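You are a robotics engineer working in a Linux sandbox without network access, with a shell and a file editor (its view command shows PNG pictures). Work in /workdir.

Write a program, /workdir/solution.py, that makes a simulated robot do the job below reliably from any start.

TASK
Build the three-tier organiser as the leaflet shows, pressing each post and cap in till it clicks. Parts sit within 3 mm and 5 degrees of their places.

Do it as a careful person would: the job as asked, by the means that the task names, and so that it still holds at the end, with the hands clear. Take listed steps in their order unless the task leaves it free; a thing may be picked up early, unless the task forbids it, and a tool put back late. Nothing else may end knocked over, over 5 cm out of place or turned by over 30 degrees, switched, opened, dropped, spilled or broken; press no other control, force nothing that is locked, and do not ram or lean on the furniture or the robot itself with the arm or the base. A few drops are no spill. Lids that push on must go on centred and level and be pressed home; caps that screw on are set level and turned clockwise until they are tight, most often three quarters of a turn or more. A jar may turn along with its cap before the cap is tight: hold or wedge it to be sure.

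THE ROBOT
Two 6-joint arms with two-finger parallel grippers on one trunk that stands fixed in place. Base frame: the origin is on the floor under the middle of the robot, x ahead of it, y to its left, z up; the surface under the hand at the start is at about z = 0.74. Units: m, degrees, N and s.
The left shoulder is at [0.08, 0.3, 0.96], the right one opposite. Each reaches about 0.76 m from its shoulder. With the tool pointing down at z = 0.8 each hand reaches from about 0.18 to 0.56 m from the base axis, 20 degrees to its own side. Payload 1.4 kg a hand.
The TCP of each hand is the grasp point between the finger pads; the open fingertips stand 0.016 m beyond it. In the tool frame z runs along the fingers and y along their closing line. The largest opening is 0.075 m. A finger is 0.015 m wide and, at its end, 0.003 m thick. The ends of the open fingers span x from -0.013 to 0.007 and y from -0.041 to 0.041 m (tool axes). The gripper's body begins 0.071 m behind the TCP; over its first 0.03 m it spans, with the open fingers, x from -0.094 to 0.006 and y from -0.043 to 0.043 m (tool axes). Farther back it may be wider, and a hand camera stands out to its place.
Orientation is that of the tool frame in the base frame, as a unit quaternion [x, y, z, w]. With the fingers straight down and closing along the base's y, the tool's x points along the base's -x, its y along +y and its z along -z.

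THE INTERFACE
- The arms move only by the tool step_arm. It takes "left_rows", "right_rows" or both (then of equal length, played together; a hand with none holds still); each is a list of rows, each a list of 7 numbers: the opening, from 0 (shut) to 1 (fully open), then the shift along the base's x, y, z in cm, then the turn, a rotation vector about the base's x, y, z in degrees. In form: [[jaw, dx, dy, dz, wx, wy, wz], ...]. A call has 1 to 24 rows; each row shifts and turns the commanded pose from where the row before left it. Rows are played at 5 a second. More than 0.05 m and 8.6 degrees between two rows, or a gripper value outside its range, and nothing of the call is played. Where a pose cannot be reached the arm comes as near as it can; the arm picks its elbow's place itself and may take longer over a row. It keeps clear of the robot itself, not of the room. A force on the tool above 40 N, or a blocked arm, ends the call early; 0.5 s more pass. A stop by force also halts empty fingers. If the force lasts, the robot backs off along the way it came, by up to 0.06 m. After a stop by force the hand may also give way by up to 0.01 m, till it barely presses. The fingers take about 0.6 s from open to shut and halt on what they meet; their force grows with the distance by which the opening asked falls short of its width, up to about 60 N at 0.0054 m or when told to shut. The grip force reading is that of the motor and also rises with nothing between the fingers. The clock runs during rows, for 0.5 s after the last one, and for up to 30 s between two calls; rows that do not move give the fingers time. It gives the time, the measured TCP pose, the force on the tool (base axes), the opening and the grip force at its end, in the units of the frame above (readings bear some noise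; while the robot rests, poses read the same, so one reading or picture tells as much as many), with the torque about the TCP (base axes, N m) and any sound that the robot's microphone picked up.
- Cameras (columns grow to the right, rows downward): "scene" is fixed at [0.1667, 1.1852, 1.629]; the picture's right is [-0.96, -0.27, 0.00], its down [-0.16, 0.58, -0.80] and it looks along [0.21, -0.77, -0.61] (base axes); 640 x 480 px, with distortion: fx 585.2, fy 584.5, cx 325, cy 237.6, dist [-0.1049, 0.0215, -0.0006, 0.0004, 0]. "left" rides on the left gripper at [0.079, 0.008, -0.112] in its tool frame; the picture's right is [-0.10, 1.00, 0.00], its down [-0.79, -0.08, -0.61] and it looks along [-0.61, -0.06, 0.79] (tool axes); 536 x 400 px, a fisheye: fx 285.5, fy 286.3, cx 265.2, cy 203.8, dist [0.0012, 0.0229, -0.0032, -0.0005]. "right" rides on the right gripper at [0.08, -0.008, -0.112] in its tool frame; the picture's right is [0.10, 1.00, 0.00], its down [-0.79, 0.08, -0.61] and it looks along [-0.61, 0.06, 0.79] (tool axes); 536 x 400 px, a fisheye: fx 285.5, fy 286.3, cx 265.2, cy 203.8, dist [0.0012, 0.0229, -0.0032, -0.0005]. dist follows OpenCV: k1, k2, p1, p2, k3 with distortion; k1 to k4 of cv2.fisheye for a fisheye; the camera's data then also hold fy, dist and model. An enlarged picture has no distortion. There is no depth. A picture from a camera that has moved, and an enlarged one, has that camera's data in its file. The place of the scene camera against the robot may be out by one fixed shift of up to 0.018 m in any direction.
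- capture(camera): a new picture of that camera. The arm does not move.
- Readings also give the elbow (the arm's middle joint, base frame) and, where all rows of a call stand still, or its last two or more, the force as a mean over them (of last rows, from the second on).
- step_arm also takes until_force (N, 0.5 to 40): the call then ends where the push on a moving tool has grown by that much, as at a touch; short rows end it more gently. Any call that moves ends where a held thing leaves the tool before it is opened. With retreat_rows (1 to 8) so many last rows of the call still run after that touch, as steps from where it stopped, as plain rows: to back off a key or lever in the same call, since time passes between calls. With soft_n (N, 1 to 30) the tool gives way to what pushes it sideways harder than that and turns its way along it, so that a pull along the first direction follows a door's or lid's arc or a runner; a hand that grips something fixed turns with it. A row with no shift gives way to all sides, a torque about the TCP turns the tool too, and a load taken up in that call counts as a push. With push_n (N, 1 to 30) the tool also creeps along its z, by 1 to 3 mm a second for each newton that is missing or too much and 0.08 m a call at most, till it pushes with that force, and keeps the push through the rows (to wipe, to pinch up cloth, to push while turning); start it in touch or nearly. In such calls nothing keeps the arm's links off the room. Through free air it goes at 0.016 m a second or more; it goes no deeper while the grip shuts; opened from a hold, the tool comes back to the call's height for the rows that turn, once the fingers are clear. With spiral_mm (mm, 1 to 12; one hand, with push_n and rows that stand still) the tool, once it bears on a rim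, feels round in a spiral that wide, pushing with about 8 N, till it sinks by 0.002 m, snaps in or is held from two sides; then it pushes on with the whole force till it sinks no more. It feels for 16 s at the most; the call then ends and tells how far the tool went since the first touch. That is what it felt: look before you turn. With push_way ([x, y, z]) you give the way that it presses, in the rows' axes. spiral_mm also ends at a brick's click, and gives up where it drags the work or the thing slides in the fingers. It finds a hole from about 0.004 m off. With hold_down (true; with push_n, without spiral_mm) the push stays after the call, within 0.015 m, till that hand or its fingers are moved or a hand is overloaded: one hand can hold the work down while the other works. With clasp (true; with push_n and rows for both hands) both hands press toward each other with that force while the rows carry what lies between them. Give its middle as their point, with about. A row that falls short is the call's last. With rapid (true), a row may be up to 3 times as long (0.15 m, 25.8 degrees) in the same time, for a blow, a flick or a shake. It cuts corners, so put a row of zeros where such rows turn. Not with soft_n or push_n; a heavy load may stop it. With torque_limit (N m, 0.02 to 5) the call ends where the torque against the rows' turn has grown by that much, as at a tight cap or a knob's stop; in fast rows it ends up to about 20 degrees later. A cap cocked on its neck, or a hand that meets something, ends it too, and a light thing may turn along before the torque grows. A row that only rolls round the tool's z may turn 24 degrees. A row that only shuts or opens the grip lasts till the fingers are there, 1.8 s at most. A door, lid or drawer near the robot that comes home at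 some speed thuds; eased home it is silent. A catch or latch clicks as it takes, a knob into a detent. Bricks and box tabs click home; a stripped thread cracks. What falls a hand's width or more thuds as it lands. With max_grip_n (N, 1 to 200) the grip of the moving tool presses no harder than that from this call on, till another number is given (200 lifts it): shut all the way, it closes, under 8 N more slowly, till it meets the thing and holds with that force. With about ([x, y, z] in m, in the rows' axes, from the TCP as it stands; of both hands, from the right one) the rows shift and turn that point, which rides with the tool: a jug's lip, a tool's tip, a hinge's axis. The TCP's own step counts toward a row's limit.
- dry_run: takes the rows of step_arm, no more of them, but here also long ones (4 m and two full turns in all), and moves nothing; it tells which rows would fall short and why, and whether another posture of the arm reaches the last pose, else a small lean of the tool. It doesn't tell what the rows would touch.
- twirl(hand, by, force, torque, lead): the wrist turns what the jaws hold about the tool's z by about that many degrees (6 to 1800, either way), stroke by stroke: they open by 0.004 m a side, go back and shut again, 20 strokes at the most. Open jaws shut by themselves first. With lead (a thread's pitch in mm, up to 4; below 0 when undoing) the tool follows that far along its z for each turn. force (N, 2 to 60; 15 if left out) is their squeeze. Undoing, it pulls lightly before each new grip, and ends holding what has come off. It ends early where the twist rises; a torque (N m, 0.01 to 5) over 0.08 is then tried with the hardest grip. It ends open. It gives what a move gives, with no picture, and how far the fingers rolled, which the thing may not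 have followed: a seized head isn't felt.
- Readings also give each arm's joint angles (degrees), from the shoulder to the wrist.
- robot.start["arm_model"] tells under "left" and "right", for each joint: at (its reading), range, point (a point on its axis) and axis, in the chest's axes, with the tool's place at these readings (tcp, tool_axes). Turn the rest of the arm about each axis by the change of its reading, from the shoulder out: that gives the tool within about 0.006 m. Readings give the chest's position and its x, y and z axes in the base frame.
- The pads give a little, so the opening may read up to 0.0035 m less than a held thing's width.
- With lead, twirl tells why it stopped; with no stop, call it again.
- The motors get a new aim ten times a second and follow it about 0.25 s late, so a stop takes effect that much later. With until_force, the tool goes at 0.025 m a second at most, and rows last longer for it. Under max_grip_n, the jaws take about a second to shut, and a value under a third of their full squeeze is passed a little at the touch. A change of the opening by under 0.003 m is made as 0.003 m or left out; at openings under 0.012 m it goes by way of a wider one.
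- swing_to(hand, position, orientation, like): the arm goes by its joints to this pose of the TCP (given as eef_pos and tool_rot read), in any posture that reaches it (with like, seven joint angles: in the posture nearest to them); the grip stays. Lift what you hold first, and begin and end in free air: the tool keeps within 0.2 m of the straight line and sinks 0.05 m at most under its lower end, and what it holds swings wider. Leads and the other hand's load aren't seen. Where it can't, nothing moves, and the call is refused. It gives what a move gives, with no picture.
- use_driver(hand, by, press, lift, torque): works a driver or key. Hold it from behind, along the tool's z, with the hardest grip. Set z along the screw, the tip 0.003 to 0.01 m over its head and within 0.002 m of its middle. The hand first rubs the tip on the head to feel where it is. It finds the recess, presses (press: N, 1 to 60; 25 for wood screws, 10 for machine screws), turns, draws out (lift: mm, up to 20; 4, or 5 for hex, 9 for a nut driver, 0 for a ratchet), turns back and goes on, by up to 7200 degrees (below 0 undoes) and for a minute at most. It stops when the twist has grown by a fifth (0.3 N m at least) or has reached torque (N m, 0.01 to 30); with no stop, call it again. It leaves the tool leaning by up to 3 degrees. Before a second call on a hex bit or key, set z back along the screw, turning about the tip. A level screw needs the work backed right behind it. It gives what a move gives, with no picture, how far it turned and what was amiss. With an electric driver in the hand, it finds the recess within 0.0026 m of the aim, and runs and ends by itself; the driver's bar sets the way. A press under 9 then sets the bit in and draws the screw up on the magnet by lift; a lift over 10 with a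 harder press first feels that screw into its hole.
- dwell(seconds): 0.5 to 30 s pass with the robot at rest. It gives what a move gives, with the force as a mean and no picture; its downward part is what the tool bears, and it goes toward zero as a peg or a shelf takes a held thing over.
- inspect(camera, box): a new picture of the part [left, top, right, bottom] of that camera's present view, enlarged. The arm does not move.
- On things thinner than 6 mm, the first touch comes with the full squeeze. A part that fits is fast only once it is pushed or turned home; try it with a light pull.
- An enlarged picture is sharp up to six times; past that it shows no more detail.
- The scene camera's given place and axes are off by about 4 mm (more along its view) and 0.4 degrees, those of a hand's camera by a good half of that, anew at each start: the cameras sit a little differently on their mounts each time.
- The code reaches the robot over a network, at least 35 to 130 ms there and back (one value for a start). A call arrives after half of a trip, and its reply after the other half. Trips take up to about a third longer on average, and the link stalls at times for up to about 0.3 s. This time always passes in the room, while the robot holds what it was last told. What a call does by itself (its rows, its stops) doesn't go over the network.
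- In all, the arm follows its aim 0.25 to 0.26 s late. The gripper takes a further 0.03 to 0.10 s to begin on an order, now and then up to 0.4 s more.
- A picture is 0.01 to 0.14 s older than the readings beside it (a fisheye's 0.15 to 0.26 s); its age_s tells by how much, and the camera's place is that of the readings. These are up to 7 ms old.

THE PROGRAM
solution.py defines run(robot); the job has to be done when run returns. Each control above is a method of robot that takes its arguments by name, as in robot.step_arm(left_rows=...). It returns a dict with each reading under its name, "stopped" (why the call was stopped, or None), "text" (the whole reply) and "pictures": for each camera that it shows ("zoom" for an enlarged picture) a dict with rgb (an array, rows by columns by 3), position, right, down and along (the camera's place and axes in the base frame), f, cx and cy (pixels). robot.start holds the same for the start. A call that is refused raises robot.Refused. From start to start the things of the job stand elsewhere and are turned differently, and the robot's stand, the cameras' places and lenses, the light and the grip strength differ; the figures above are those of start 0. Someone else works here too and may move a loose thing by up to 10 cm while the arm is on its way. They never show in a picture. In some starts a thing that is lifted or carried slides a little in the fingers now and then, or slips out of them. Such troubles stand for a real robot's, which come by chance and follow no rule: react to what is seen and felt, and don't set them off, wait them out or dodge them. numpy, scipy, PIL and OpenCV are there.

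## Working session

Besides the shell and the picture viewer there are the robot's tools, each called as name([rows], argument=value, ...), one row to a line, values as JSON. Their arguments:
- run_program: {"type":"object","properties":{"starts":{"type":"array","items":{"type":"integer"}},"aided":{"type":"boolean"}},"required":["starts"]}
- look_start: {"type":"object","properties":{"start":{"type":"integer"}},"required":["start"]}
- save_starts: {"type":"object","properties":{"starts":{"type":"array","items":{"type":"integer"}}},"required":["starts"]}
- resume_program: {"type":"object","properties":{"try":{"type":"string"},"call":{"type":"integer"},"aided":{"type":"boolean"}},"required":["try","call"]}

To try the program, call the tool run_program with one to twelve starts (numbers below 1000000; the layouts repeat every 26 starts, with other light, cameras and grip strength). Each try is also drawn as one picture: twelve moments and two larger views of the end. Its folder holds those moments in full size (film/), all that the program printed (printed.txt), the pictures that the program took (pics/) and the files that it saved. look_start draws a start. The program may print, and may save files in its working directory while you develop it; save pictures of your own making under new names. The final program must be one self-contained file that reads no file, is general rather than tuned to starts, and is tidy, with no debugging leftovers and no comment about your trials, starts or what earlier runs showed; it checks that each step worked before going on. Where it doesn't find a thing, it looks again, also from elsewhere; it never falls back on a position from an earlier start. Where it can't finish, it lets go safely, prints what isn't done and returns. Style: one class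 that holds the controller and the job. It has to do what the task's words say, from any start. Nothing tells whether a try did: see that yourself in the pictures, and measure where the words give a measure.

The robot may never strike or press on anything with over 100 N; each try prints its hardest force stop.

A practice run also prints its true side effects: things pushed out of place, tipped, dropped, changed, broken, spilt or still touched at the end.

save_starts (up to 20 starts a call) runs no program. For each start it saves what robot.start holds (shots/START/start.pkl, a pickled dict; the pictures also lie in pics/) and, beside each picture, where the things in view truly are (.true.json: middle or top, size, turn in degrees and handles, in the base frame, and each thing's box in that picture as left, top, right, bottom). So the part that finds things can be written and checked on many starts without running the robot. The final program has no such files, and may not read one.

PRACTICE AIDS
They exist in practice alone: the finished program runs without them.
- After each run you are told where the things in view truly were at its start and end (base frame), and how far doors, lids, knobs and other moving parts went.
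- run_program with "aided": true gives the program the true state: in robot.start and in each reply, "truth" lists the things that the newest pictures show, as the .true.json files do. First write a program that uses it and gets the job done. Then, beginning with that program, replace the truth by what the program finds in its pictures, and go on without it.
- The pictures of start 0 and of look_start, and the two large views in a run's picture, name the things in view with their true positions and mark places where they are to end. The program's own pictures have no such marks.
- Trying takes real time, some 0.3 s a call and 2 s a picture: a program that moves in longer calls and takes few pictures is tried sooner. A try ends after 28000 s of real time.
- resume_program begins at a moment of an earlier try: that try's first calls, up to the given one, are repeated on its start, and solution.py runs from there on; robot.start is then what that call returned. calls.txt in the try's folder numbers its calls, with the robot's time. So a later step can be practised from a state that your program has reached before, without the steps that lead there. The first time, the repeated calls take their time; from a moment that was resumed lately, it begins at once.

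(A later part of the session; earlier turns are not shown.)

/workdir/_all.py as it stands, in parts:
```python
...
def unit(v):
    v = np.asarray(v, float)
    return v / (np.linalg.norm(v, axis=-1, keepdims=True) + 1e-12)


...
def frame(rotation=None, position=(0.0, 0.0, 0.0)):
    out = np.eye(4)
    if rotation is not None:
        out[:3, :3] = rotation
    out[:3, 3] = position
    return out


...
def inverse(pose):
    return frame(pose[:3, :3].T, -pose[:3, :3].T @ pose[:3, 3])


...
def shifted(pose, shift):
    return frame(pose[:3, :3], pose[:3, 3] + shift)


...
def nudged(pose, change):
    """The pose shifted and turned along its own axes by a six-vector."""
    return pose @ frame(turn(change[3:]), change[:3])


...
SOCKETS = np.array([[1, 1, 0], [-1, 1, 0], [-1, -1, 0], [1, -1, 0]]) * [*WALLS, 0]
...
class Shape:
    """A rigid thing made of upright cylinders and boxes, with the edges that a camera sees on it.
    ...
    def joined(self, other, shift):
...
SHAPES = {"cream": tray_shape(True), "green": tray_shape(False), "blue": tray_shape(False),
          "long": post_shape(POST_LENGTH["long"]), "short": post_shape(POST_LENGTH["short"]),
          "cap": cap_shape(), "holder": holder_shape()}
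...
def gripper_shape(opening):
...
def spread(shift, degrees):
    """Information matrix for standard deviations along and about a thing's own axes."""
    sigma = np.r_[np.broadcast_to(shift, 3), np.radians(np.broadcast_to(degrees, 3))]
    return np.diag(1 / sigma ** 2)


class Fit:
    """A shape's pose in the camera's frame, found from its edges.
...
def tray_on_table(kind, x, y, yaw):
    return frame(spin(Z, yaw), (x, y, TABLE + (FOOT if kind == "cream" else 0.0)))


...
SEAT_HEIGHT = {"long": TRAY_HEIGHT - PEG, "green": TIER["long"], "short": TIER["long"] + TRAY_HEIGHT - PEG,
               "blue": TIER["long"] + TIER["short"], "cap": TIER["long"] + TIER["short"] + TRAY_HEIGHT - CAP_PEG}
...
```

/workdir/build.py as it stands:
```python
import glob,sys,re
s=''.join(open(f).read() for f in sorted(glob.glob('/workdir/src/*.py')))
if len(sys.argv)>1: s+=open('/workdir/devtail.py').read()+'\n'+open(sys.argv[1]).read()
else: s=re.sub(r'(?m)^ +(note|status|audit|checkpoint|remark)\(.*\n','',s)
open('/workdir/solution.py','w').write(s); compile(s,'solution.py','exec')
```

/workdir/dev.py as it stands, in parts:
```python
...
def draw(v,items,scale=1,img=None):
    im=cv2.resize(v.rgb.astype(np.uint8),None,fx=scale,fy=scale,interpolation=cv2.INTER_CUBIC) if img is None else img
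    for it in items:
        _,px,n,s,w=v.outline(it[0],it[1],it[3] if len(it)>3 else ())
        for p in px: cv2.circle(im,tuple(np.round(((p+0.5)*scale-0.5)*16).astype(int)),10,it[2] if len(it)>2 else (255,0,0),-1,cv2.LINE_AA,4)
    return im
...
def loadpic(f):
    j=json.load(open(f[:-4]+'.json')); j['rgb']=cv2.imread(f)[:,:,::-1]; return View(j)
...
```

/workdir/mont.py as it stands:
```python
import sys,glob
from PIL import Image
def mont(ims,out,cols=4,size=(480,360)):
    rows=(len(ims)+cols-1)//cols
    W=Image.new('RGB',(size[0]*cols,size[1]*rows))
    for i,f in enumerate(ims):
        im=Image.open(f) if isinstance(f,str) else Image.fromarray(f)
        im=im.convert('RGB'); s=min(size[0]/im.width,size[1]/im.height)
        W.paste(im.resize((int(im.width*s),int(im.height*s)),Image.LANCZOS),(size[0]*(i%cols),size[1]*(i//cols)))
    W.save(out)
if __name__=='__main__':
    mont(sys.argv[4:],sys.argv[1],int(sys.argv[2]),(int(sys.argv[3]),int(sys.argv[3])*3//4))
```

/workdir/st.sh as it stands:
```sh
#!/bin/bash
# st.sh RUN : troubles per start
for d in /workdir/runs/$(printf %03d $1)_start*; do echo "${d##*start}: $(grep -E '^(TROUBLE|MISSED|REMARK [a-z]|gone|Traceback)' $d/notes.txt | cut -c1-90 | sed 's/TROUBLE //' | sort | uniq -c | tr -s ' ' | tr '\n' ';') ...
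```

run_program(starts=[3022,3048,3033,3037,3038,3039,3052,3056,3045,3066], aided=false)

```text
start 3022: the program ran to its end; ended at 1047 s after 691 calls; force stops 0; side effects: none; picture: runs/036_start3022/film.png
truly, at the start (base frame, m): small cream tray middle [0.681, 0.01, 0.759], turned 161.0 degrees; small green tray middle [0.572, 0.272, 0.755], turned 88.0 degrees; small blue tray middle [0.585, -0.43, 0.755], turned -94.0 degrees; long post middle [0.353, 0.253, 0.8], turned -85.0 degrees; long post middle [0.357, 0.205, 0.8], turned -85.0 degrees; long post middle [0.361, 0.157, 0.8], turned -85.0 degrees; long post middle [0.365, 0.109, 0.8], turned -85.0 degrees; short post middle [0.42, -0.152, 0.75], turned -5.0 degrees; short post middle [0.372, -0.539, 0.75], turned 89.0 degrees; short post middle [0.541, -0.159, 0.75], turned -11.0 degrees; short post middle [0.49, 0.003, 0.75], turned 127.0 degrees; post cap middle [0.479, 0.413, 0.753], turned 3.0 degrees; post cap middle [0.451, 0.274, 0.753], turned -143.0 degrees; post cap middle [0.501, -0.286, 0.753], turned 58.0 degrees; post cap middle [0.398, 0.009, 0.753], turned 139.0 degrees; post holder middle [0.355, 0.229, 0.75], turned -85.0 degrees
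truly, at the end (base frame, m): small cream tray middle [0.409, -0.034, 0.759], turned 90.0 degrees; small green tray middle [0.409, -0.034, 0.873], turned 90.0 degrees; small blue tray middle [0.409, -0.035, 0.958], turned -90.0 degrees; long post middle [0.354, 0.054, 0.817], turned 68.0 degrees; long post middle [0.464, 0.054, 0.817], turned 67.0 degrees; long post middle [0.354, -0.122, 0.817], turned -94.0 degrees; long post middle [0.464, -0.122, 0.817], turned -122.0 degrees; short post middle [0.354, 0.054, 0.915], turned 175.0 degrees; short post middle [0.464, 0.054, 0.915], turned -79.0 degrees; short post middle [0.354, -0.122, 0.915], turned -179.0 degrees; short post middle [0.464, -0.122, 0.915], turned 90.0 degrees; post cap middle [0.465, 0.053, 0.975], turned -42.0 degrees; post cap middle [0.464, -0.123, 0.975], turned 173.0 degrees; post cap middle [0.354, -0.122, 0.975], turned 84.0 degrees; post cap middle [0.355, 0.054, 0.975], turned 165.0 degrees; post holder middle [0.38, -0.32, 0.75], turned -90.0 degrees
The organiser is built; all posts and caps clicked.
real 961 1263 troubles 0 missed 0

start 3048: the program ran to its end; ended at 1055 s after 689 calls; force stops 0; side effects: none; picture: runs/036_start3048/film.png
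truly, at the start (base frame, m): small cream tray middle [0.681, 0.01, 0.759], turned 161.0 degrees; small green tray middle [0.572, 0.272, 0.755], turned 88.0 degrees; small blue tray middle [0.585, -0.43, 0.755], turned -94.0 degrees; long post middle [0.353, 0.253, 0.8], turned -85.0 degrees; long post middle [0.357, 0.205, 0.8], turned -85.0 degrees; long post middle [0.361, 0.157, 0.8], turned -85.0 degrees; long post middle [0.365, 0.109, 0.8], turned -85.0 degrees; short post middle [0.42, -0.152, 0.75], turned -5.0 degrees; short post middle [0.372, -0.539, 0.75], turned 89.0 degrees; short post middle [0.541, -0.159, 0.75], turned -11.0 degrees; short post middle [0.49, 0.003, 0.75], turned 127.0 degrees; post cap middle [0.479, 0.413, 0.753], turned 3.0 degrees; post cap middle [0.451, 0.274, 0.753], turned -143.0 degrees; post cap middle [0.501, -0.286, 0.753], turned 58.0 degrees; post cap middle [0.398, 0.009, 0.753], turned 139.0 degrees; post holder middle [0.355, 0.229, 0.75], turned -85.0 degrees
truly, at the end (base frame, m): small cream tray middle [0.41, -0.033, 0.759], turned 90.0 degrees; small green tray middle [0.41, -0.033, 0.873], turned 90.0 degrees; small blue tray middle [0.409, -0.033, 0.958], turned -90.0 degrees; long post middle [0.354, 0.054, 0.817], turned 68.0 degrees; long post middle [0.464, 0.055, 0.817], turned 68.0 degrees; long post middle [0.355, -0.122, 0.817], turned -93.0 degrees; long post middle [0.465, -0.121, 0.817], turned -122.0 degrees; short post middle [0.355, -0.122, 0.915], turned -179.0 degrees; short post middle [0.464, 0.055, 0.915], turned -79.0 degrees; short post middle [0.465, -0.121, 0.915], turned 90.0 degrees; short post middle [0.354, 0.054, 0.915], turned 147.0 degrees; post cap middle [0.464, 0.055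, 0.975], turned -42.0 degrees; post cap middle [0.464, -0.121, 0.975], turned 174.0 degrees; post cap middle [0.354, -0.121, 0.975], turned 85.0 degrees; post cap middle [0.354, 0.055, 0.975], turned 165.0 degrees; post holder middle [0.38, -0.32, 0.75], turned -90.0 degrees
The organiser is built; all posts and caps clicked.
real 962 1268 troubles 0 missed 0

start 3033: the program ran to its end; ended at 928 s after 615 calls; force stops 0; side effects: none; picture: runs/036_start3033/film.png
truly, at the start (base frame, m): small cream tray middle [0.566, -0.047, 0.759], turned -164.0 degrees; small green tray middle [0.559, 0.285, 0.755], turned 157.0 degrees; small blue tray middle [0.597, -0.357, 0.755], turned -78.0 degrees; long post middle [0.38, 0.254, 0.8], turned -90.0 degrees; long post middle [0.38, 0.206, 0.8], turned -90.0 degrees; long post middle [0.38, 0.158, 0.8], turned -90.0 degrees; long post middle [0.38, 0.11, 0.8], turned -90.0 degrees; short post middle [0.374, -0.055, 0.75], turned 58.0 degrees; short post middle [0.294, -0.252, 0.75], turned 123.0 degrees; short post middle [0.313, -0.385, 0.75], turned -76.0 degrees; short post middle [0.329, -0.58, 0.75], turned -52.0 degrees; post cap middle [0.309, 0.299, 0.753], turned -164.0 degrees; post cap middle [0.515, 0.128, 0.753], turned -102.0 degrees; post cap middle [0.451, -0.224, 0.753], turned -31.0 degrees; post cap middle [0.296, -0.492, 0.753], turned -133.0 degrees; post holder middle [0.38, -0.37, 0.75], turned -90.0 degrees
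truly, at the end (base frame, m): small cream tray middle [0.404, -0.053, 0.759], turned -135.0 degrees; small green tray middle [0.404, -0.053, 0.873], turned 45.0 degrees; small blue tray middle [0.404, -0.054, 0.958], turned 46.0 degrees; long post middle [0.426, 0.049, 0.817], turned -98.0 degrees; long post middle [0.303, -0.077, 0.817], turned -118.0 degrees; long post middle [0.505, -0.029, 0.817], turned -71.0 degrees; long post middle [0.381, -0.154, 0.817], turned 44.0 degrees; short post middle [0.426, 0.048, 0.915], turned -72.0 degrees; short post middle [0.303, -0.078, 0.915], turned -89.0 degrees; short post middle [0.505, -0.029, 0.915], turned -81.0 degrees; short post middle [0.381, -0.155, 0.915], turned 126.0 degrees; post cap middle [0.505, -0.029, 0.975], turned 133.0 degrees; post cap middle [0.426, 0.048, 0.975], turned -111.0 degrees; post cap middle [0.303, -0.078, 0.975], turned 2.0 degrees; post cap middle [0.382, -0.155, 0.975], turned -62.0 degrees; post holder middle [0.38, -0.37, 0.75], turned -90.0 degrees
The organiser is built; all posts and caps clicked.
real 888 1156 troubles 1 missed 0

start 3037: the program ran to its end; ended at 1049 s after 702 calls; force stops 0; side effects: none; picture: runs/036_start3037/film.png
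truly, at the start (base frame, m): small cream tray middle [0.699, 0.043, 0.759], turned 54.0 degrees; small green tray middle [0.692, 0.301, 0.755], turned -126.0 degrees; small blue tray middle [0.694, -0.294, 0.755], turned -103.0 degrees; long post middle [0.451, 0.24, 0.8], turned -101.0 degrees; long post middle [0.442, 0.193, 0.8], turned -101.0 degrees; long post middle [0.433, 0.146, 0.8], turned -101.0 degrees; long post middle [0.423, 0.099, 0.8], turned -101.0 degrees; short post middle [0.502, 0.041, 0.75], turned -8.0 degrees; short post middle [0.506, -0.119, 0.75], turned 179.0 degrees; short post middle [0.539, -0.055, 0.75], turned -125.0 degrees; short post middle [0.499, -0.523, 0.75], turned -123.0 degrees; post cap middle [0.54, 0.33, 0.753], turned -8.0 degrees; post cap middle [0.463, 0.448, 0.753], turned 0.0 degrees; post cap middle [0.414, -0.499, 0.753], turned -124.0 degrees; post cap middle [0.391, -0.443, 0.753], turned -134.0 degrees; post holder middle [0.446, 0.216, 0.75], turned -101.0 degrees
truly, at the end (base frame, m): small cream tray middle [0.46, -0.041, 0.759], turned 91.0 degrees; small green tray middle [0.46, -0.041, 0.873], turned 91.0 degrees; small blue tray middle [0.46, -0.042, 0.958], turned -89.0 degrees; long post middle [0.404, 0.046, 0.817], turned 42.0 degrees; long post middle [0.514, 0.047, 0.817], turned 51.0 degrees; long post middle [0.406, -0.13, 0.817], turned -136.0 degrees; short post middle [0.404, 0.046, 0.915], turned 171.0 degrees; short post middle [0.406, -0.13, 0.915], turned 130.0 degrees; short post middle [0.514, 0.047, 0.915], turned -158.0 degrees; short post middle [0.516, -0.129, 0.915], turned 127.0 degrees; post cap middle [0.514, 0.047, 0.975], turned -36.0 degrees; post cap middle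 [0.404, 0.046, 0.975], turned -54.0 degrees; post cap middle [0.516, -0.129, 0.975], turned -79.0 degrees; post cap middle [0.406, -0.13, 0.975], turned -90.0 degrees; post holder middle [0.48, -0.32, 0.75], turned -90.0 degrees; post holder middle [0.445, 0.214, 0.75], turned -101.0 degrees
The organiser is built; all posts and caps clicked.
real 969 1267 troubles 1 missed 0

start 3038: the program ran to its end; ended at 963 s after 657 calls; force stops 0; side effects: none; picture: runs/036_start3038/film.png
truly, at the start (base frame, m): small cream tray middle [0.486, -0.151, 0.759], turned 13.0 degrees; small green tray middle [0.576, 0.194, 0.755], turned -111.0 degrees; small blue tray middle [0.582, -0.492, 0.755], turned -54.0 degrees; long post middle [0.407, 0.19, 0.8], turned -83.0 degrees; long post middle [0.413, 0.142, 0.8], turned -83.0 degrees; long post middle [0.418, 0.095, 0.8], turned -83.0 degrees; long post middle [0.424, 0.047, 0.8], turned -83.0 degrees; short post middle [0.477, -0.296, 0.75], turned -123.0 degrees; short post middle [0.33, -0.482, 0.75], turned -74.0 degrees; short post middle [0.37, -0.627, 0.75], turned -20.0 degrees; short post middle [0.303, -0.404, 0.75], turned 22.0 degrees; post cap middle [0.46, 0.341, 0.753], turned -89.0 degrees; post cap middle [0.537, 0.019, 0.753], turned -81.0 degrees; post cap middle [0.65, -0.285, 0.753], turned 72.0 degrees; post cap middle [0.312, -0.533, 0.753], turned -160.0 degrees; post holder middle [0.38, -0.42, 0.75], turned -90.0 degrees
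truly, at the end (base frame, m): small cream tray middle [0.404, -0.094, 0.759], turned 89.0 degrees; small green tray middle [0.404, -0.093, 0.873], turned -91.0 degrees; small blue tray middle [0.405, -0.093, 0.958], turned -91.0 degrees; long post middle [0.35, -0.005, 0.817], turned 69.0 degrees; long post middle [0.46, -0.007, 0.817], turned -73.0 degrees; long post middle [0.348, -0.181, 0.817], turned 43.0 degrees; long post middle [0.458, -0.183, 0.817], turned 44.0 degrees; short post middle [0.351, -0.005, 0.915], turned -108.0 degrees; short post middle [0.458, -0.182, 0.915], turned -91.0 degrees; short post middle [0.348, -0.18, 0.915], turned 126.0 degrees; short post middle [0.461, -0.006, 0.915], turned 144.0 degrees; post cap middle [0.351, -0.004, 0.975], turned -146.0 degrees; post cap middle [0.461, -0.006, 0.975], turned -74.0 degrees; post cap middle [0.348, -0.18, 0.975], turned 89.0 degrees; post cap middle [0.458, -0.182, 0.975], turned -107.0 degrees; post holder middle [0.38, -0.42, 0.75], turned -90.0 degrees
The organiser is built; all posts and caps clicked.
real 920 1186 troubles 0 missed 1

start 3039: the program ran to its end; ended at 856 s after 609 calls; force stops 0; side effects: none; picture: runs/036_start3039/film.png
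truly, at the start (base frame, m): small cream tray middle [0.371, 0.044, 0.759], turned 9.0 degrees; small green tray middle [0.535, 0.28, 0.755], turned -141.0 degrees; small blue tray middle [0.59, -0.279, 0.755], turned 88.0 degrees; long post middle [0.33, 0.354, 0.8], turned -90.0 degrees; long post middle [0.33, 0.306, 0.8], turned -90.0 degrees; long post middle [0.33, 0.258, 0.8], turned -90.0 degrees; long post middle [0.33, 0.21, 0.8], turned -90.0 degrees; short post middle [0.407, -0.467, 0.75], turned -23.0 degrees; short post middle [0.26, -0.221, 0.75], turned 83.0 degrees; short post middle [0.52, -0.056, 0.75], turned 87.0 degrees; short post middle [0.487, -0.168, 0.75], turned -90.0 degrees; post cap middle [0.264, 0.207, 0.753], turned -179.0 degrees; post cap middle [0.444, 0.453, 0.753], turned -22.0 degrees; post cap middle [0.559, -0.143, 0.753], turned 37.0 degrees; post cap middle [0.413, -0.137, 0.753], turned -16.0 degrees; post holder middle [0.33, 0.33, 0.75], turned -90.0 degrees
truly, at the end (base frame, m): small cream tray middle [0.342, 0.016, 0.759], turned -75.0 degrees; small green tray middle [0.341, 0.016, 0.873], turned 105.0 degrees; small blue tray middle [0.341, 0.015, 0.958], turned 105.0 degrees; long post middle [0.266, 0.087, 0.817], turned -138.0 degrees; long post middle [0.372, 0.115, 0.817], turned -111.0 degrees; long post middle [0.311, -0.083, 0.817], turned -110.0 degrees; long post middle [0.417, -0.055, 0.817], turned -83.0 degrees; short post middle [0.311, -0.084, 0.915], turned -57.0 degrees; short post middle [0.417, -0.055, 0.915], turned -64.0 degrees; short post middle [0.266, 0.087, 0.915], turned -40.0 degrees; short post middle [0.372, 0.115, 0.915], turned 68.0 degrees; post cap middle [0.265, 0.086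, 0.975], turned 178.0 degrees; post cap middle [0.372, 0.114, 0.975], turned -70.0 degrees; post cap middle [0.417, -0.056, 0.975], turned 53.0 degrees; post cap middle [0.311, -0.084, 0.975], turned -3.0 degrees; post holder middle [0.33, 0.33, 0.75], turned -90.0 degrees
The organiser is built; all posts and caps clicked.
real 853 1131 troubles 1 missed 0

start 3052: the program ran to its end; ended at 1290 s after 768 calls; force stops 0; side effects: none; picture: runs/036_start3052/film.png
truly, at the start (base frame, m): small cream tray middle [0.616, -0.111, 0.759], turned -15.0 degrees; small green tray middle [0.525, 0.224, 0.755], turned 88.0 degrees; small blue tray middle [0.75, -0.341, 0.755], turned -167.0 degrees; long post middle [0.343, 0.288, 0.8], turned -78.0 degrees; long post middle [0.353, 0.241, 0.8], turned -78.0 degrees; long post middle [0.363, 0.194, 0.8], turned -78.0 degrees; long post middle [0.373, 0.148, 0.8], turned -78.0 degrees; short post middle [0.381, -0.101, 0.75], turned 161.0 degrees; short post middle [0.636, -0.27, 0.75], turned 60.0 degrees; short post middle [0.299, -0.127, 0.75], turned 72.0 degrees; short post middle [0.315, -0.358, 0.75], turned -165.0 degrees; post cap middle [0.463, -0.056, 0.753], turned -79.0 degrees; post cap middle [0.424, 0.274, 0.753], turned -174.0 degrees; post cap middle [0.371, -0.565, 0.753], turned 145.0 degrees; post cap middle [0.507, -0.255, 0.753], turned 64.0 degrees; post holder middle [0.348, 0.265, 0.75], turned -78.0 degrees
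truly, at the end (base frame, m): small cream tray middle [0.352, 0.0, 0.759], turned 90.0 degrees; small green tray middle [0.352, 0.0, 0.873], turned 90.0 degrees; small blue tray middle [0.352, 0.0, 0.958], turned -90.0 degrees; long post middle [0.296, 0.087, 0.817], turned 75.0 degrees; long post middle [0.406, 0.088, 0.817], turned 84.0 degrees; long post middle [0.298, -0.089, 0.817], turned -104.0 degrees; long post middle [0.408, -0.088, 0.817], turned -76.0 degrees; short post middle [0.406, 0.088, 0.915], turned 172.0 degrees; short post middle [0.407, -0.088, 0.915], turned -27.0 degrees; short post middle [0.297, -0.089, 0.915], turned -50.0 degrees; short post middle [0.296, 0.087, 0.915], turned -56.0 degrees; post cap middle [0.297, -0.088, 0.975], turned -69.0 degrees; post cap middle [0.407, 0.088, 0.975], turned 160.0 degrees; post cap middle [0.297, 0.088, 0.975], turned -125.0 degrees; post cap middle [0.407, -0.088, 0.975], turned 82.0 degrees; post holder middle [0.368, -0.389, 0.75], turned -71.0 degrees
The organiser is built; all posts and caps clicked.
real 1160 1814 troubles 3 missed 0

start 3056: the program ran to its end; ended at 1087 s after 746 calls; force stops 0; side effects: none; picture: runs/036_start3056/film.png
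truly, at the start (base frame, m): small cream tray middle [0.651, 0.117, 0.759], turned 7.0 degrees; small green tray middle [0.662, 0.468, 0.755], turned 90.0 degrees; small blue tray middle [0.677, -0.214, 0.755], turned -79.0 degrees; long post middle [0.465, 0.384, 0.8], turned -96.0 degrees; long post middle [0.46, 0.336, 0.8], turned -96.0 degrees; long post middle [0.455, 0.289, 0.8], turned -96.0 degrees; long post middle [0.451, 0.241, 0.8], turned -96.0 degrees; short post middle [0.504, -0.035, 0.75], turned -91.0 degrees; short post middle [0.674, -0.019, 0.75], turned -119.0 degrees; short post middle [0.529, -0.315, 0.75], turned -116.0 degrees; short post middle [0.424, -0.028, 0.75], turned 153.0 degrees; post cap middle [0.361, 0.377, 0.753], turned -77.0 degrees; post cap middle [0.481, 0.152, 0.753], turned -80.0 degrees; post cap middle [0.36, -0.139, 0.753], turned -125.0 degrees; post cap middle [0.497, 0.072, 0.753], turned -115.0 degrees; post holder middle [0.43, -0.22, 0.75], turned -90.0 degrees
truly, at the end (base frame, m): small cream tray middle [0.426, 0.034, 0.759], turned -90.0 degrees; small green tray middle [0.426, 0.034, 0.873], turned 90.0 degrees; small blue tray middle [0.426, 0.034, 0.958], turned -90.0 degrees; long post middle [0.48, 0.122, 0.817], turned -122.0 degrees; long post middle [0.371, -0.054, 0.817], turned -141.0 degrees; long post middle [0.481, -0.054, 0.817], turned -115.0 degrees; long post middle [0.37, 0.121, 0.817], turned 57.0 degrees; short post middle [0.371, 0.122, 0.915], turned 118.0 degrees; short post middle [0.481, 0.122, 0.915], turned -126.0 degrees; short post middle [0.481, -0.054, 0.915], turned -81.0 degrees; short post middle [0.371, -0.054, 0.915], turned 127.0 degrees; post cap middle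 [0.371, -0.054, 0.975], turned -140.0 degrees; post cap middle [0.481, -0.053, 0.975], turned -107.0 degrees; post cap middle [0.37, 0.122, 0.975], turned -98.0 degrees; post cap middle [0.48, 0.123, 0.975], turned -62.0 degrees; post holder middle [0.465, 0.36, 0.75], turned -95.0 degrees
The organiser is built; all posts and caps clicked.
real 1031 1338 troubles 0 missed 0

start 3045: the program ran to its end; ended at 1111 s after 737 calls; force stops 0; side effects: none; picture: runs/036_start3045/film.png
truly, at the start (base frame, m): small cream tray middle [0.653, -0.05, 0.759], turned 116.0 degrees; small green tray middle [0.62, 0.377, 0.755], turned 113.0 degrees; small blue tray middle [0.667, -0.438, 0.755], turned 10.0 degrees; long post middle [0.454, 0.266, 0.8], turned -86.0 degrees; long post middle [0.457, 0.218, 0.8], turned -86.0 degrees; long post middle [0.46, 0.17, 0.8], turned -86.0 degrees; long post middle [0.463, 0.122, 0.8], turned -86.0 degrees; short post middle [0.348, 0.07, 0.75], turned 7.0 degrees; short post middle [0.472, -0.024, 0.75], turned -132.0 degrees; short post middle [0.385, -0.112, 0.75], turned -38.0 degrees; short post middle [0.575, -0.29, 0.75], turned 91.0 degrees; post cap middle [0.438, 0.499, 0.753], turned 19.0 degrees; post cap middle [0.383, 0.245, 0.753], turned 93.0 degrees; post cap middle [0.511, -0.088, 0.753], turned 105.0 degrees; post cap middle [0.568, -0.213, 0.753], turned 119.0 degrees; post holder middle [0.43, -0.32, 0.75], turned -90.0 degrees
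truly, at the end (base frame, m): small cream tray middle [0.419, -0.029, 0.759], turned 91.0 degrees; small green tray middle [0.419, -0.029, 0.873], turned 91.0 degrees; small blue tray middle [0.419, -0.029, 0.958], turned 90.0 degrees; long post middle [0.473, 0.059, 0.817], turned 50.0 degrees; long post middle [0.365, -0.118, 0.817], turned -113.0 degrees; long post middle [0.474, -0.117, 0.817], turned -86.0 degrees; long post middle [0.363, 0.058, 0.817], turned -96.0 degrees; short post middle [0.365, -0.117, 0.915], turned 91.0 degrees; short post middle [0.473, 0.06, 0.915], turned 66.0 degrees; short post middle [0.363, 0.059, 0.915], turned 171.0 degrees; short post middle [0.475, -0.116, 0.915], turned -79.0 degrees; post cap middle [0.474, 0.059, 0.975], turned 105.0 degrees; post cap middle [0.364, 0.059, 0.975], turned 67.0 degrees; post cap middle [0.365, -0.117, 0.975], turned 103.0 degrees; post cap middle [0.475, -0.117, 0.975], turned 128.0 degrees; post holder middle [0.43, -0.32, 0.75], turned -90.0 degrees
The organiser is built; all posts and caps clicked.
real 1004 1303 troubles 1 missed 0

start 3066: the program ran to its end; ended at 1007 s after 685 calls; force stops 0; side effects: none; picture: runs/036_start3066/film.png
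truly, at the start (base frame, m): small cream tray middle [0.523, -0.008, 0.759], turned -25.0 degrees; small green tray middle [0.641, 0.264, 0.755], turned 142.0 degrees; small blue tray middle [0.783, -0.251, 0.755], turned -9.0 degrees; long post middle [0.454, 0.355, 0.8], turned -95.0 degrees; long post middle [0.45, 0.307, 0.8], turned -95.0 degrees; long post middle [0.447, 0.259, 0.8], turned -95.0 degrees; long post middle [0.443, 0.211, 0.8], turned -95.0 degrees; short post middle [0.365, -0.262, 0.75], turned -101.0 degrees; short post middle [0.522, -0.216, 0.75], turned -109.0 degrees; short post middle [0.39, -0.549, 0.75], turned -105.0 degrees; short post middle [0.522, -0.504, 0.75], turned 168.0 degrees; post cap middle [0.367, 0.082, 0.753], turned -54.0 degrees; post cap middle [0.663, 0.44, 0.753], turned 147.0 degrees; post cap middle [0.387, -0.179, 0.753], turned 144.0 degrees; post cap middle [0.574, -0.302, 0.753], turned 30.0 degrees; post holder middle [0.43, -0.32, 0.75], turned -90.0 degrees
truly, at the end (base frame, m): small cream tray middle [0.424, 0.0, 0.759], turned 92.0 degrees; small green tray middle [0.424, 0.0, 0.873], turned 92.0 degrees; small blue tray middle [0.425, 0.0, 0.958], turned -88.0 degrees; long post middle [0.373, -0.09, 0.817], turned 15.0 degrees; long post middle [0.482, -0.086, 0.817], turned -121.0 degrees; long post middle [0.476, 0.09, 0.817], turned -119.0 degrees; long post middle [0.366, 0.086, 0.817], turned -110.0 degrees; short post middle [0.483, -0.085, 0.915], turned -94.0 degrees; short post middle [0.366, 0.086, 0.915], turned -58.0 degrees; short post middle [0.373, -0.09, 0.915], turned -70.0 degrees; short post middle [0.476, 0.091, 0.915], turned -124.0 degrees; post cap middle [0.483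, -0.086, 0.975], turned -77.0 degrees; post cap middle [0.476, 0.09, 0.975], turned 115.0 degrees; post cap middle [0.366, 0.086, 0.975], turned 146.0 degrees; post cap middle [0.373, -0.09, 0.975], turned 69.0 degrees; post holder middle [0.43, -0.32, 0.75], turned -90.0 degrees
The organiser is built; all posts and caps clicked.
real 954 1251 troubles 1 missed 0
```

```bash
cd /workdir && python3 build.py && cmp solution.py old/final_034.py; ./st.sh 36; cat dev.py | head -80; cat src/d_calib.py
```

```text
3022:  searches 0 moves 19
3033:  1 the short post is not where it was; searches 1 moves 17
3037:  1 the right arm cannot follow that line; searches 0 moves 20
3038:  1 MISSED; 1 gone cap [0.56 0.02 0.75]; 1 gone long [0.43 0.15 0.8 ]; 1 gone long [0.44 0.05 0.8 ]; 1 gone long [0.44 0.1 0.8 ]; searches 0 moves 16
3039:  1 the left arm was held up (stopped in row 7 (left hand): the held thing left the to; searches 1 moves 16
3045:  1 the cap is not where it was; searches 1 moves 22
3048:  searches 0 moves 19
3052:  1 the right arm was held up (stopped in row 1 (right hand): the held thing left the ; 2 there is no way to take a short post; searches 3 moves 22
3056:  searches 0 moves 21
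3066:  1 the green tray has moved; searches 0 moves 20
import glob,pickle,json,time,sys,os
_src=''.join(open(_f).read() for _f in sorted(glob.glob('/workdir/'+os.environ.get('SRC','src')+'/*.py')))+open('/workdir/devtail.py').read()
_name='/workdir/_all'+os.path.basename(os.environ.get('SRC',''))+'.py';open(_name,'w').write(_src);exec(compile(_src,_name,'exec'))
from mont import mont
def draw(v,items,scale=1,img=None):
    im=cv2.resize(v.rgb.astype(np.uint8),None,fx=scale,fy=scale,interpolation=cv2.INTER_CUBIC) if img is None else img
    for it in items:
        _,px,n,s,w=v.outline(it[0],it[1],it[3] if len(it)>3 else ())
        for p in px: cv2.circle(im,tuple(np.round(((p+0.5)*scale-0.5)*16).astype(int)),10,it[2] if len(it)>2 else (255,0,0),-1,cv2.LINE_AA,4)
    return im
def true_pose(t):
    k=KIND[t['name']]
    R=spin(Z,t['yaw'])@spin(Y,t['tilt'])
    off={'cream':0.011,'green':0.015,'blue':0.015,'long':0.053,'short':0.0405,'cap':0.0135,'holder':0.0105}[k]
    return k,frame(R,np.array(t['centre'])-R@Z*off)
def loadpic(f):
    j=json.load(open(f[:-4]+'.json')); j['rgb']=cv2.imread(f)[:,:,::-1]; return View(j)
def rundir(r):
    a,_,b=str(r).partition(':'); return glob.glob(f'/workdir/runs/{int(a):03d}_start{b or "*"}')[0]
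def loadlog(r):
    out={}
    with open(rundir(r)+'/log.pkl','rb') as f:
        while True:
            try: n,name,kw,s=pickle.load(f)
            except EOFError: return out
            out[n]=(name,kw,s)
def decoded(s):
    s=dict(s); s['pictures']={k:{**p,'rgb':cv2.imdecode(p['png'],1)} for k,p in s['pictures'].items()}; return s
class Ended(BaseException): pass
class Replay:
    """Gives back the logged replies, as long as the same calls are made."""
    class Refused(Exception): pass
    def __init__(self,r,n=None):
        self.log=loadlog(r); self.n=min(self.log) if n is None else n; self.start=decoded(self.log[self.n][2])
    def __getattr__(self,name):
        def call(**kw):
            self.n+=1
            if self.n not in self.log or self.log[self.n][0]!=name: raise Ended(self.n,name)
            return decoded(self.log[self.n][2])
        return call
def note(*a): pass
def replay(r,n=None):
    if n is None: return Organiser(Replay(r))
    o=Organiser.__new__(Organiser); o.robot=Replay(r,n); restore(o,rundir(r)+f'/ck_{n:04d}.pkl'); return o
def at(r,n,log=None,ck=None):
    """Organiser from the last checkpoint (or ck), with the readings of call n; returns it and that call's picture."""
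    log=log or loadlog(r)
    cks=sorted(glob.glob(rundir(r)+'/ck_*.pkl')); early=[c for c in cks if int(c[-8:-4])<n]
    o=Organiser.__new__(Organiser); restore(o,ck or (early[-1] if early else cks[0])); o.robot=None
    for i in sorted(log):
        if i<=n: o.reading.update({k:v for k,v in log[i][2].items() if k!='pictures'})
    p=decoded(log[n][2])['pictures']
    return o,(View(list(p.values())[0]) if p else None)
class Pictures:
    """Serves the logged pictures of one posture; zooms that were not taken are made from the wide picture."""
    class Refused(Exception): pass
    def __init__(self,log): self.log=log; self.start=decoded(log[min(log)][2]); self.n=0; self.zooms=0; self.made=0
    def capture(self,camera): return decoded(self.log[self.n][2])
    def inspect(self,camera,box):
        self.zooms+=1; n=self.n+1; best=(1e9,None); box=np.array(box)
        while n in self.log and self.log[n][0]=='inspect':
            b=np.array(self.log[n][1]['box']); d=np.abs((b[:2]+b[2:]-box[:2]-box[2:])/2).max()
            if d<best[0]: best=(d,n)
            n+=1
        if best[0]<14: return decoded(self.log[best[1]][2])
        self.made+=1
        p=decoded(self.log[self.n][2])['pictures'][camera]; v=View(p)
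        r=v.rays([box[[0,1]],box[[2,1]],box[[2,3]],box[[0,3]]]); xy=r[:,:2]/np.maximum(r[:,2:],0.2); lo,hi=xy.min(0),xy.max(0); f=536/(hi-lo).max(); c=268-f*(lo+hi)/2
        yy,xx=np.mgrid[:536,:536]; px=v.project(np.column_stack([(xx.ravel()-c[0])/f,(yy.ravel()-c[1])/f,np.ones(536*536)])).reshape(536,536,2)
        q={k:p[k] for k in('position','right','down','along')}; q.update(f=f,cx=c[0],cy=c[1],rgb=cv2.remap(p['rgb'],np.float32(px),None,cv2.INTER_CUBIC))
        return {'pictures':{'zoom':q}}
def resurvey(r,most=18,each=None):
    log=loadlog(r); o=Organiser(Pictures(log)); k=0; done=set()
    for n,(name,kw,s) in log.items():
        if name=='step_arm':
            hand='left' if 'left_rows' in kw else 'right'; before=o.read_joints(hand)
            o.reading.update({a:b for a,b in s.items() if a!='pictures'}); o.play[hand]=np.clip(o.play[hand]+o.read_joints(hand)-before,-PLAY,PLAY)
            if hand not in done: done.add(hand); o.robot.n=n; o.find_fingers(hand)
        if name=='capture':
            o.robot.n=n; o.look(kw['camera']); k+=1


# ---------------------------------------------------------------- where the hands truly are

TRAYS = ("cream", "green", "blue")
PLAY = np.array([0.17, 0.03, 0.01, 0.02, 0.07, 0.04])


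def tray_on_table(kind, x, y, yaw):
    return frame(spin(Z, yaw), (x, y, TABLE + (FOOT if kind == "cream" else 0.0)))


class Calibration:
    """Kalman filter over each arm's errors and the places of the trays that rest on the table.

    An arm has joint offsets (6), sag under the hand's weight (6), and a shift and turn of its base (6)
    and of its camera (6); a tray has x, y and yaw.
    """

    ARM_MEAN = np.r_[0.0, 0.5, [0.0] * 5, 0.9, 0.0, 4.1, 5.8, [0.0] * 5, -0.015, [0.0] * 7]
    ARM_SIGMA = np.r_[0.7, 1.0, 1.0, 2.5, 2.0, 3.0, 0.0, 1.0, 1.0, 2.0, 3.0, 2.0,
                      0.006, 0.005, 0.005, 0.006, 0.008, 0.006, [0.003] * 3, [0.005] * 3]

    def __init__(self, mounts):
        self.mounts = mounts
        self.finger_shift = {hand: np.zeros(3) for hand in HANDS}
        self.slots = {"left": np.arange(24), "right": np.arange(24, 48)}
        self.slots.update({kind: np.arange(48, 51) + 3 * i for i, kind in enumerate(TRAYS)})
        self.state = np.r_[self.ARM_MEAN, self.ARM_MEAN, np.zeros(9)]
        self.covariance = np.diag(np.r_[self.ARM_SIGMA, self.ARM_SIGMA, np.ones(9)] ** 2)

    def errors(self, hand, values=None):
        e = self.state[self.slots[hand]] if values is None else values
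        base = frame(None, arm_base(hand))
        return e[:6], e[6:12], nudged(base, e[12:18]) @ inverse(base), nudged(np.eye(4), e[18:])

    @staticmethod
    def load(hand, q):
        """The lever of the hand's weight about each joint."""
        poses, places, axes = arm_chain(hand, q)
        centre = poses[:, :3, 3] + poses[:, :3, :3] @ [-0.04, 0.0, -0.1]
        return (np.cross(centre[:, None] - places, -Z) * axes).sum(2)

    def flange(self, hand, q, values=None):
        offsets, sag, base, mount = self.errors(hand, values)
        return base @ arm_chain(hand, q + offsets + sag * self.load(hand, q))[0] @ mount

    def links(self, hand, q):
        """The elbow, the forearm's end, the wrist's hub and the way that its motor stands out."""
        offsets, sag, base, _ = self.errors(hand)
        _, places, axes = arm_chain(hand, q + offsets + sag * self.load(hand, q))
        return (*(apply(base, places[:, i]) for i in (2, 3, 4)), SIDE[hand] * axes[:, 4])

    def camera(self, hand, q, values=None):
        return self.flange(hand, q, values)[0] @ self.mounts[hand]

    def camera_in_tool(self, hand):
        return shifted(self.mounts[hand], -self.finger_shift[hand])

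    def tools(self, hand, q):
        return self.flange(hand, q) @ frame(None, self.finger_shift[hand])

    def solve(self, hand, poses):
        """Joint readings at which the tool truly has these poses."""
        offsets, sag, base, mount = self.errors(hand)
        q = arm_solve(hand, inverse(base) @ poses @ inverse(mount @ frame(None, self.finger_shift[hand])))
        return q - offsets - sag * self.load(hand, q - offsets)

    def tray(self, kind):
        return tray_on_table(kind, *self.state[self.slots[kind]])

    def place_tray(self, kind, pose):
        slot = self.slots[kind]
        self.state[slot] = pose[0, 3], pose[1, 3], yaw_of(pose)
        self.covariance[slot, :] = self.covariance[:, slot] = 0.0
        self.loosen_tray(kind, 0.05, 15.0)

    def loosen_tray(self, kind, shift, degrees):
        slot = self.slots[kind]
        self.covariance[slot, slot] += np.array([shift, shift, degrees]) ** 2

    def loosen_arm(self, hand, share):
        slot = self.slots[hand]
        self.covariance[slot, slot] += (share * self.ARM_SIGMA) ** 2

    def observe(self, hand, q, kind, fit, gate=30.0):
        """Takes in a tray's pose in a hand's camera, unless it is too far from what was expected."""
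        slot = np.r_[self.slots[hand], self.slots[kind]]

        def miss(values):
            expected = inverse(self.camera(hand, q, values[:24])) @ tray_on_table(kind, *values[24:])
            return change_between(fit.pose, expected)

        noise = np.linalg.inv(fit.information + spread(0.02, 10)) + np.linalg.inv(spread(0.0007, 0.2))
        state = self.state.copy()
        for _ in range(3):
            here = miss(state[slot])
            slope = np.column_stack([miss(state[slot] + step) - here for step in 1e-5 * np.eye(27)]) * 1e5
            shared = self.covariance[:, slot] @ slope.T
            weight = np.linalg.inv(slope @ shared[slot] + noise)
            surprise = -here - slope @ (self.state - state)[slot]
            state = self.state + shared @ weight @ surprise
        if surprise @ weight @ surprise > gate:
            return False
        self.state = state
        self.covariance = self.covariance - shared @ weight @ shared.T
        self.loosen_arm(hand, 0.015)
        return True
```

```bash
cd /workdir && cat src/c_vision.py | sed -n 18,215p; cat runs/035_start3022/pics/584_right.json | head -c 900
```

```text
        self.usable = np.ones((self.height, self.width), np.uint8)

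    def without(self, mask):
        other = copy.copy(self)
        other.usable = self.usable * (mask == 0)
        return other

    def project(self, points):
        p = np.asarray(points, float).reshape(-1, 3)
        if self.model == "fisheye":
            r = np.hypot(p[:, 0], p[:, 1]) + 1e-12
            t = np.minimum(np.arctan2(r, p[:, 2]), 1.6)
            k = self.dist
            s = t * t
            xy = p[:, :2] * (t * (1 + s * (k[0] + s * (k[1] + s * (k[2] + s * k[3])))) / r)[:, None]
        else:
            xy = p[:, :2] / np.maximum(p[:, 2:], 1e-3)
            if len(self.dist):
                k1, k2, p1, p2, k3 = self.dist
                x, y = xy.T
                s = np.minimum(x * x + y * y, 1.5)
                radial = 1 + s * (k1 + s * (k2 + s * k3))
                xy = np.column_stack([x * radial + 2 * p1 * x * y + p2 * (s + 2 * x * x),
                                      y * radial + 2 * p2 * x * y + p1 * (s + 2 * y * y)])
        return xy * self.focal + self.centre

    def rays(self, pixels):
        xy = (np.asarray(pixels, float).reshape(-1, 2) - self.centre) / self.focal
        if self.model == "fisheye":
            bent = np.hypot(xy[:, 0], xy[:, 1]) + 1e-12
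            t, k = bent.copy(), self.dist
            for _ in range(6):
                s = t * t
                t = bent / (1 + s * (k[0] + s * (k[1] + s * (k[2] + s * k[3]))))
            return np.column_stack([xy * (np.sin(t) / bent)[:, None], np.cos(t)])
        if len(self.dist):
            xy = cv2.undistortPoints(xy[:, None], np.eye(3), self.dist)[:, 0]
        return unit(np.column_stack([xy, np.ones(len(xy))]))

    def shows(self, pixels, border=2):
        """Which pixels lie in the usable part of the picture."""
        u, v = np.round(pixels).astype(int).T
        inside = (u >= border) & (v >= border) & (u < self.width - border) & (v < self.height - border)
        return inside & (self.usable[np.clip(v, 0, self.height - 1), np.clip(u, 0, self.width - 1)] > 0)

    def outline(self, shape, pose, others=()):
        """The shape's edge samples that this picture shows: points, pixels, normals, sides, weights."""
        points, tangents, outward, weights = shape.edges(inverse(pose)[:3, 3])
        points, tangents, outward = apply(pose, points), tangents @ pose[:3, :3].T, outward @ pose[:3, :3].T
        pixels = self.project(points)
        keep = self.shows(pixels) & (points[:, 2] > 0.01)
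        for other, place in others:
            into = inverse(place)
            keep[keep] = ~other.hides(into[:3, 3], apply(into, points[keep]), 0.0007)
        points, pixels = points[keep], pixels[keep]
        along = self.project(points + 1e-4 * tangents[keep]) - pixels
        normals = unit(along[:, ::-1] * [1, -1])
        sides = np.sign(((self.project(points + 1e-4 * outward[keep]) - pixels) * normals).sum(1))
        return points, pixels, normals, sides, weights[keep]

    def steps(self, pixels, normals, sides, reach, tint):
        """The strongest colour steps along each normal: offsets in pixels, and strengths."""
        pitch = max(1.0, reach / 12.0)
        count = int(math.ceil(reach / pitch)) + 2
        offsets = np.arange(-count, count + 1) * pitch
        line = pixels[:, None] + offsets[None, :, None] * normals[:, None]
        across = normals[:, None, ::-1] * [1, -1] * pitch
        profile = sum(cv2.remap(self.tone, (line + k * across).astype(np.float32), None, cv2.INTER_LINEAR,
                                borderMode=cv2.BORDER_REPLICATE) for k in (-1, 0, 1)) / 3
        slope = profile[:, 2:] - profile[:, :-2]
        size = np.linalg.norm(slope, axis=2)
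        a, b, c = size[:, :-2], size[:, 1:-1], size[:, 2:]
        strength = np.where((b >= a) & (b > c), b * b / (b * b + 0.08 ** 2), 0) * (0.5 + np.minimum(b, 0.5))
        if tint is not None:
            strength *= np.where((slope[:, 1:-1] @ tint) * sides[:, None] > 0, 0.25, 1.0)
        exact = offsets[2:-2] + pitch * np.clip(0.5 * (a - c) / np.minimum(a - 2 * b + c, -1e-9), -0.5, 0.5)
        best = np.argsort(-strength, axis=1)[:, :4]
        return np.take_along_axis(exact, best, 1), np.take_along_axis(strength, best, 1)

    def spots(self, shape, pose, reach, tint, others, count):
        """Poses, shifted across the line of sight, at which a shape's edges lie best on those of the picture."""
        points, pixels, normals, sides, weights = self.outline(shape, pose, others)
        if len(points) < 6:
            return []
        middle = points.mean(0)
        scale = self.focal[0] / np.linalg.norm(middle)
        pitch = max(1.0, 0.0007 * scale)
        steps = pitch * np.arange(-int(reach * scale / pitch) - 1, int(reach * scale / pitch) + 2)
        shifts = np.stack(np.meshgrid(steps, steps), -1).reshape(-1, 2)
        places = np.float32(pixels + shifts[:, None])
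        down, right = (cv2.remap(slope * 2 * pitch, places, None, cv2.INTER_LINEAR) for slope in
                       np.gradient(cv2.GaussianBlur(self.tone, (0, 0), 0.8 * pitch), axis=(0, 1)))
        across = right * normals[:, :1] + down * normals[:, 1:]
        along = down * normals[:, :1] - right * normals[:, 1:]
        power = (across ** 2).sum(2)
        strength = power / (power + 6 * (along ** 2).sum(2) + 0.04 ** 2)
        score = (strength * np.where((across @ tint) * sides > 0, 0.5, 1.0)) @ weights
        found, pixel = [], self.project(middle)
        for _ in range(count):
            shift = shifts[score.argmax()]
            score[np.linalg.norm(shifts - shift, axis=1) < 0.003 * scale] = -1.0
            found.append(shifted(pose, self.rays(pixel + shift)[0] * np.linalg.norm(middle) - middle))
        return found

    def placings(self, shape, pose, changes, others, count):
        """Among many small changes of a shape's pose, the few at which its edges lie best on those of the picture."""
        points, pixels, normals, _, weights = self.outline(shape, pose, others)
        if len(points) < 6:
            return []
        chosen = slice(None, None, len(points) // 300 + 1)
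        local, pixels, normals = apply(inverse(pose), points[chosen]), pixels[chosen], normals[chosen]
        slopes = np.array([self.project(apply(nudged(pose, step), local)) - pixels for step in 1e-5 * np.eye(6)]) * 1e5
        down, right = np.gradient(2 * self.tone, axis=(0, 1))
        sectors = np.round(np.arctan2(normals[:, 1], normals[:, 0]) * 8 / math.pi) % 8
        score = np.zeros(len(changes))
        for sector in np.unique(sectors):
            c, s = math.cos(sector * math.pi / 8), math.sin(sector * math.pi / 8)
            power = ((right * c + down * s) ** 2).sum(2)
            strength = power / (power + 6 * ((down * c - right * s) ** 2).sum(2) + 0.06 ** 2)
            strength = np.where(self.usable, cv2.GaussianBlur(strength, (0, 0), 0.8), np.float32(0.3))
            facing = sectors == sector
            places = np.float32(pixels[facing]) + np.tensordot(np.float32(changes), np.float32(slopes[:, facing]), 1)
            score += cv2.remap(strength, places, None, cv2.INTER_LINEAR, borderValue=0.3) @ weights[chosen][facing]
        found = []
        for _ in range(count):
            change = changes[score.argmax()]
            score[np.linalg.norm((changes - change) * [1, 1, 1, 0.1, 0.1, 0.1], axis=1) < 0.004] = -1.0
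            found.append(nudged(pose, change))
        return found


TINTS = {"cream": np.array([0.1, 0.45, 0.45]), "green": np.array([-1.0, 1.0, 0.0]),
         "blue": np.array([-1.0, 0.0, 1.0]), "holder": np.array([1.0, 0.5, -0.7])}


def spread(shift, degrees):
    """Information matrix for standard deviations along and about a thing's own axes."""
    sigma = np.r_[np.broadcast_to(shift, 3), np.radians(np.broadcast_to(degrees, 3))]
    return np.diag(1 / sigma ** 2)


class Fit:
    """A shape's pose in the camera's frame, found from its edges.

    score is the share of the expected edges that were found, count their summed weight, and
    information what they tell about the pose.
    """

    def __init__(self, view, shape, start, prior, reach, tint=None, others=(), expected=None):
        expected = start if expected is None else expected
        self.pose, self.score, self.count, self.information = start, 0.0, 0.0, np.zeros((6, 6))
        distance = max(np.linalg.norm(start[:3, 3]), 0.08)
        finest = max(distance / view.focal[0] * 2.5, 0.0007)
        reach = max(reach, finest)
        while True:
            pixels = max(reach * view.focal[0] / distance, 2.5)
            found = self.measure(view, shape, pixels, tint, others)
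            if found is None:
                self.score = self.count = 0.0
                return
            self.solve(*found, pixels, prior, expected)
            if reach <= finest:
                return
            reach = max(reach * 0.55, finest)

    def measure(self, view, shape, reach, tint, others):
        points, pixels, normals, sides, weights = view.outline(shape, self.pose, others)
        if len(points) < 6:
            return None
        offsets, strengths = view.steps(pixels, normals, sides, reach, tint)
        slope = np.column_stack([((view.project(points + 1e-5 * axis) - pixels) * normals).sum(1) * 1e5
                                 for axis in self.pose[:3, :3].T])
        jacobian = np.column_stack([slope, np.cross(apply(inverse(self.pose), points), slope)])
        return jacobian, offsets, strengths, weights

    def solve(self, jacobian, offsets, strengths, weights, reach, prior, expected):
        """Weighs each sample's candidate edges by their distance, ever more narrowly."""
        change, drift = np.zeros(6), change_between(expected, self.pose)
        for narrow in (0.6, 0.5, 0.4, 0.3, 0.25, 0.24):
            sigma = reach * narrow
            misses = offsets - (jacobian @ change)[:, None]
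            likely = strengths * np.exp(-0.5 * (misses / sigma) ** 2)
            total = likely.sum(1)
            trust = weights * total / (total + 0.15)
            pull = (likely * offsets).sum(1) / (total + 1e-9)
            weighted = jacobian * (trust / sigma ** 2 / 4)[:, None]
            self.information = weighted.T @ jacobian
            change = np.linalg.solve(self.information + prior, weighted.T @ pull - prior @ drift)
        self.pose = nudged(self.pose, change)
        self.count = float(trust.sum())
        self.score = self.count / float(weights.sum())


def fit_part(view, shape, expected, prior, reach, others, tries=2):
    """Fits a post or cap, beginning where it is expected and where its outline matches the picture best."""
    starts = [expected] + view.spots(shape, expected, reach, TINTS["cream"], others, tries)
    return max((Fit(view, shape, start, prior, 0.004, TINTS["cream"], others, expected) for start in starts),
               key=lambda fit: fit.score)
{"position": [0.3518, -0.1659, 1.0775], "right": [-0.9085, 0.4145, 0.0533], "down": [0.2725, 0.4906, 0.8277], "along": [0.3169, 0.7665, -0.5587], "f": 285.5, "cx": 265.2, "cy": 203.8, "fy": 286.3, "dist": [0.0012, 0.0229, -0.0032, -0.0005], "model": "fisheye", "age_s": 0.219}
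```

```bash
cd /workdir && cat > t63.py <<'E'
from dev import *
P='runs/035_start3022/pics/'
crown=Shape().joined(SHAPES['green'],SEAT_HEIGHT['green']*Z)
for s in SOCKETS: crown=crown.joined(SHAPES['short'],s+SEAT_HEIGHT['short']*Z)
base=tray_on_table('cream',0.446,-0.004,-123)
rng=np.random.default_rng(0); ims=[]
grip=gripper_shape(0.0025)
mount=frame(np.column_stack([unit([0.10,1,0]),unit([-0.79,0.08,-0.61]),unit([-0.61,0.06,0.79])]),[0.08,-0.008,-0.112])
mount[:3,:3]=Rotation.from_matrix(mount[:3,:3]).as_matrix()
def best(v,shape,start,others,tint,n=60,s=0.012,a=2):
    fits=[Fit(v,shape,nudged(start,np.r_[rng.normal(0,s,3),np.radians(rng.normal(0,a,3))]),spread(0.03,8),0.008,tint,others) for _ in range(n)]
    return sorted(fits,key=lambda f:-f.score)
if __name__=='__main__':
    v=loadpic(P+'584_right.png')
    ims.append(draw(v,[(crown,inverse(v.pose)@base)],2))
    v=loadpic(P+'587_zoom.png')
    ims.append(draw(v,[(crown,inverse(v.pose)@base),(SHAPES['blue'],inverse(v.pose)@shifted(base,(SEAT_HEIGHT['blue']+0.022)*Z),(0,255,255))],2))
    mont(ims,'pics/a.png',2,(900,800))
E
python3 t63.py
```

```text
(no output)
```

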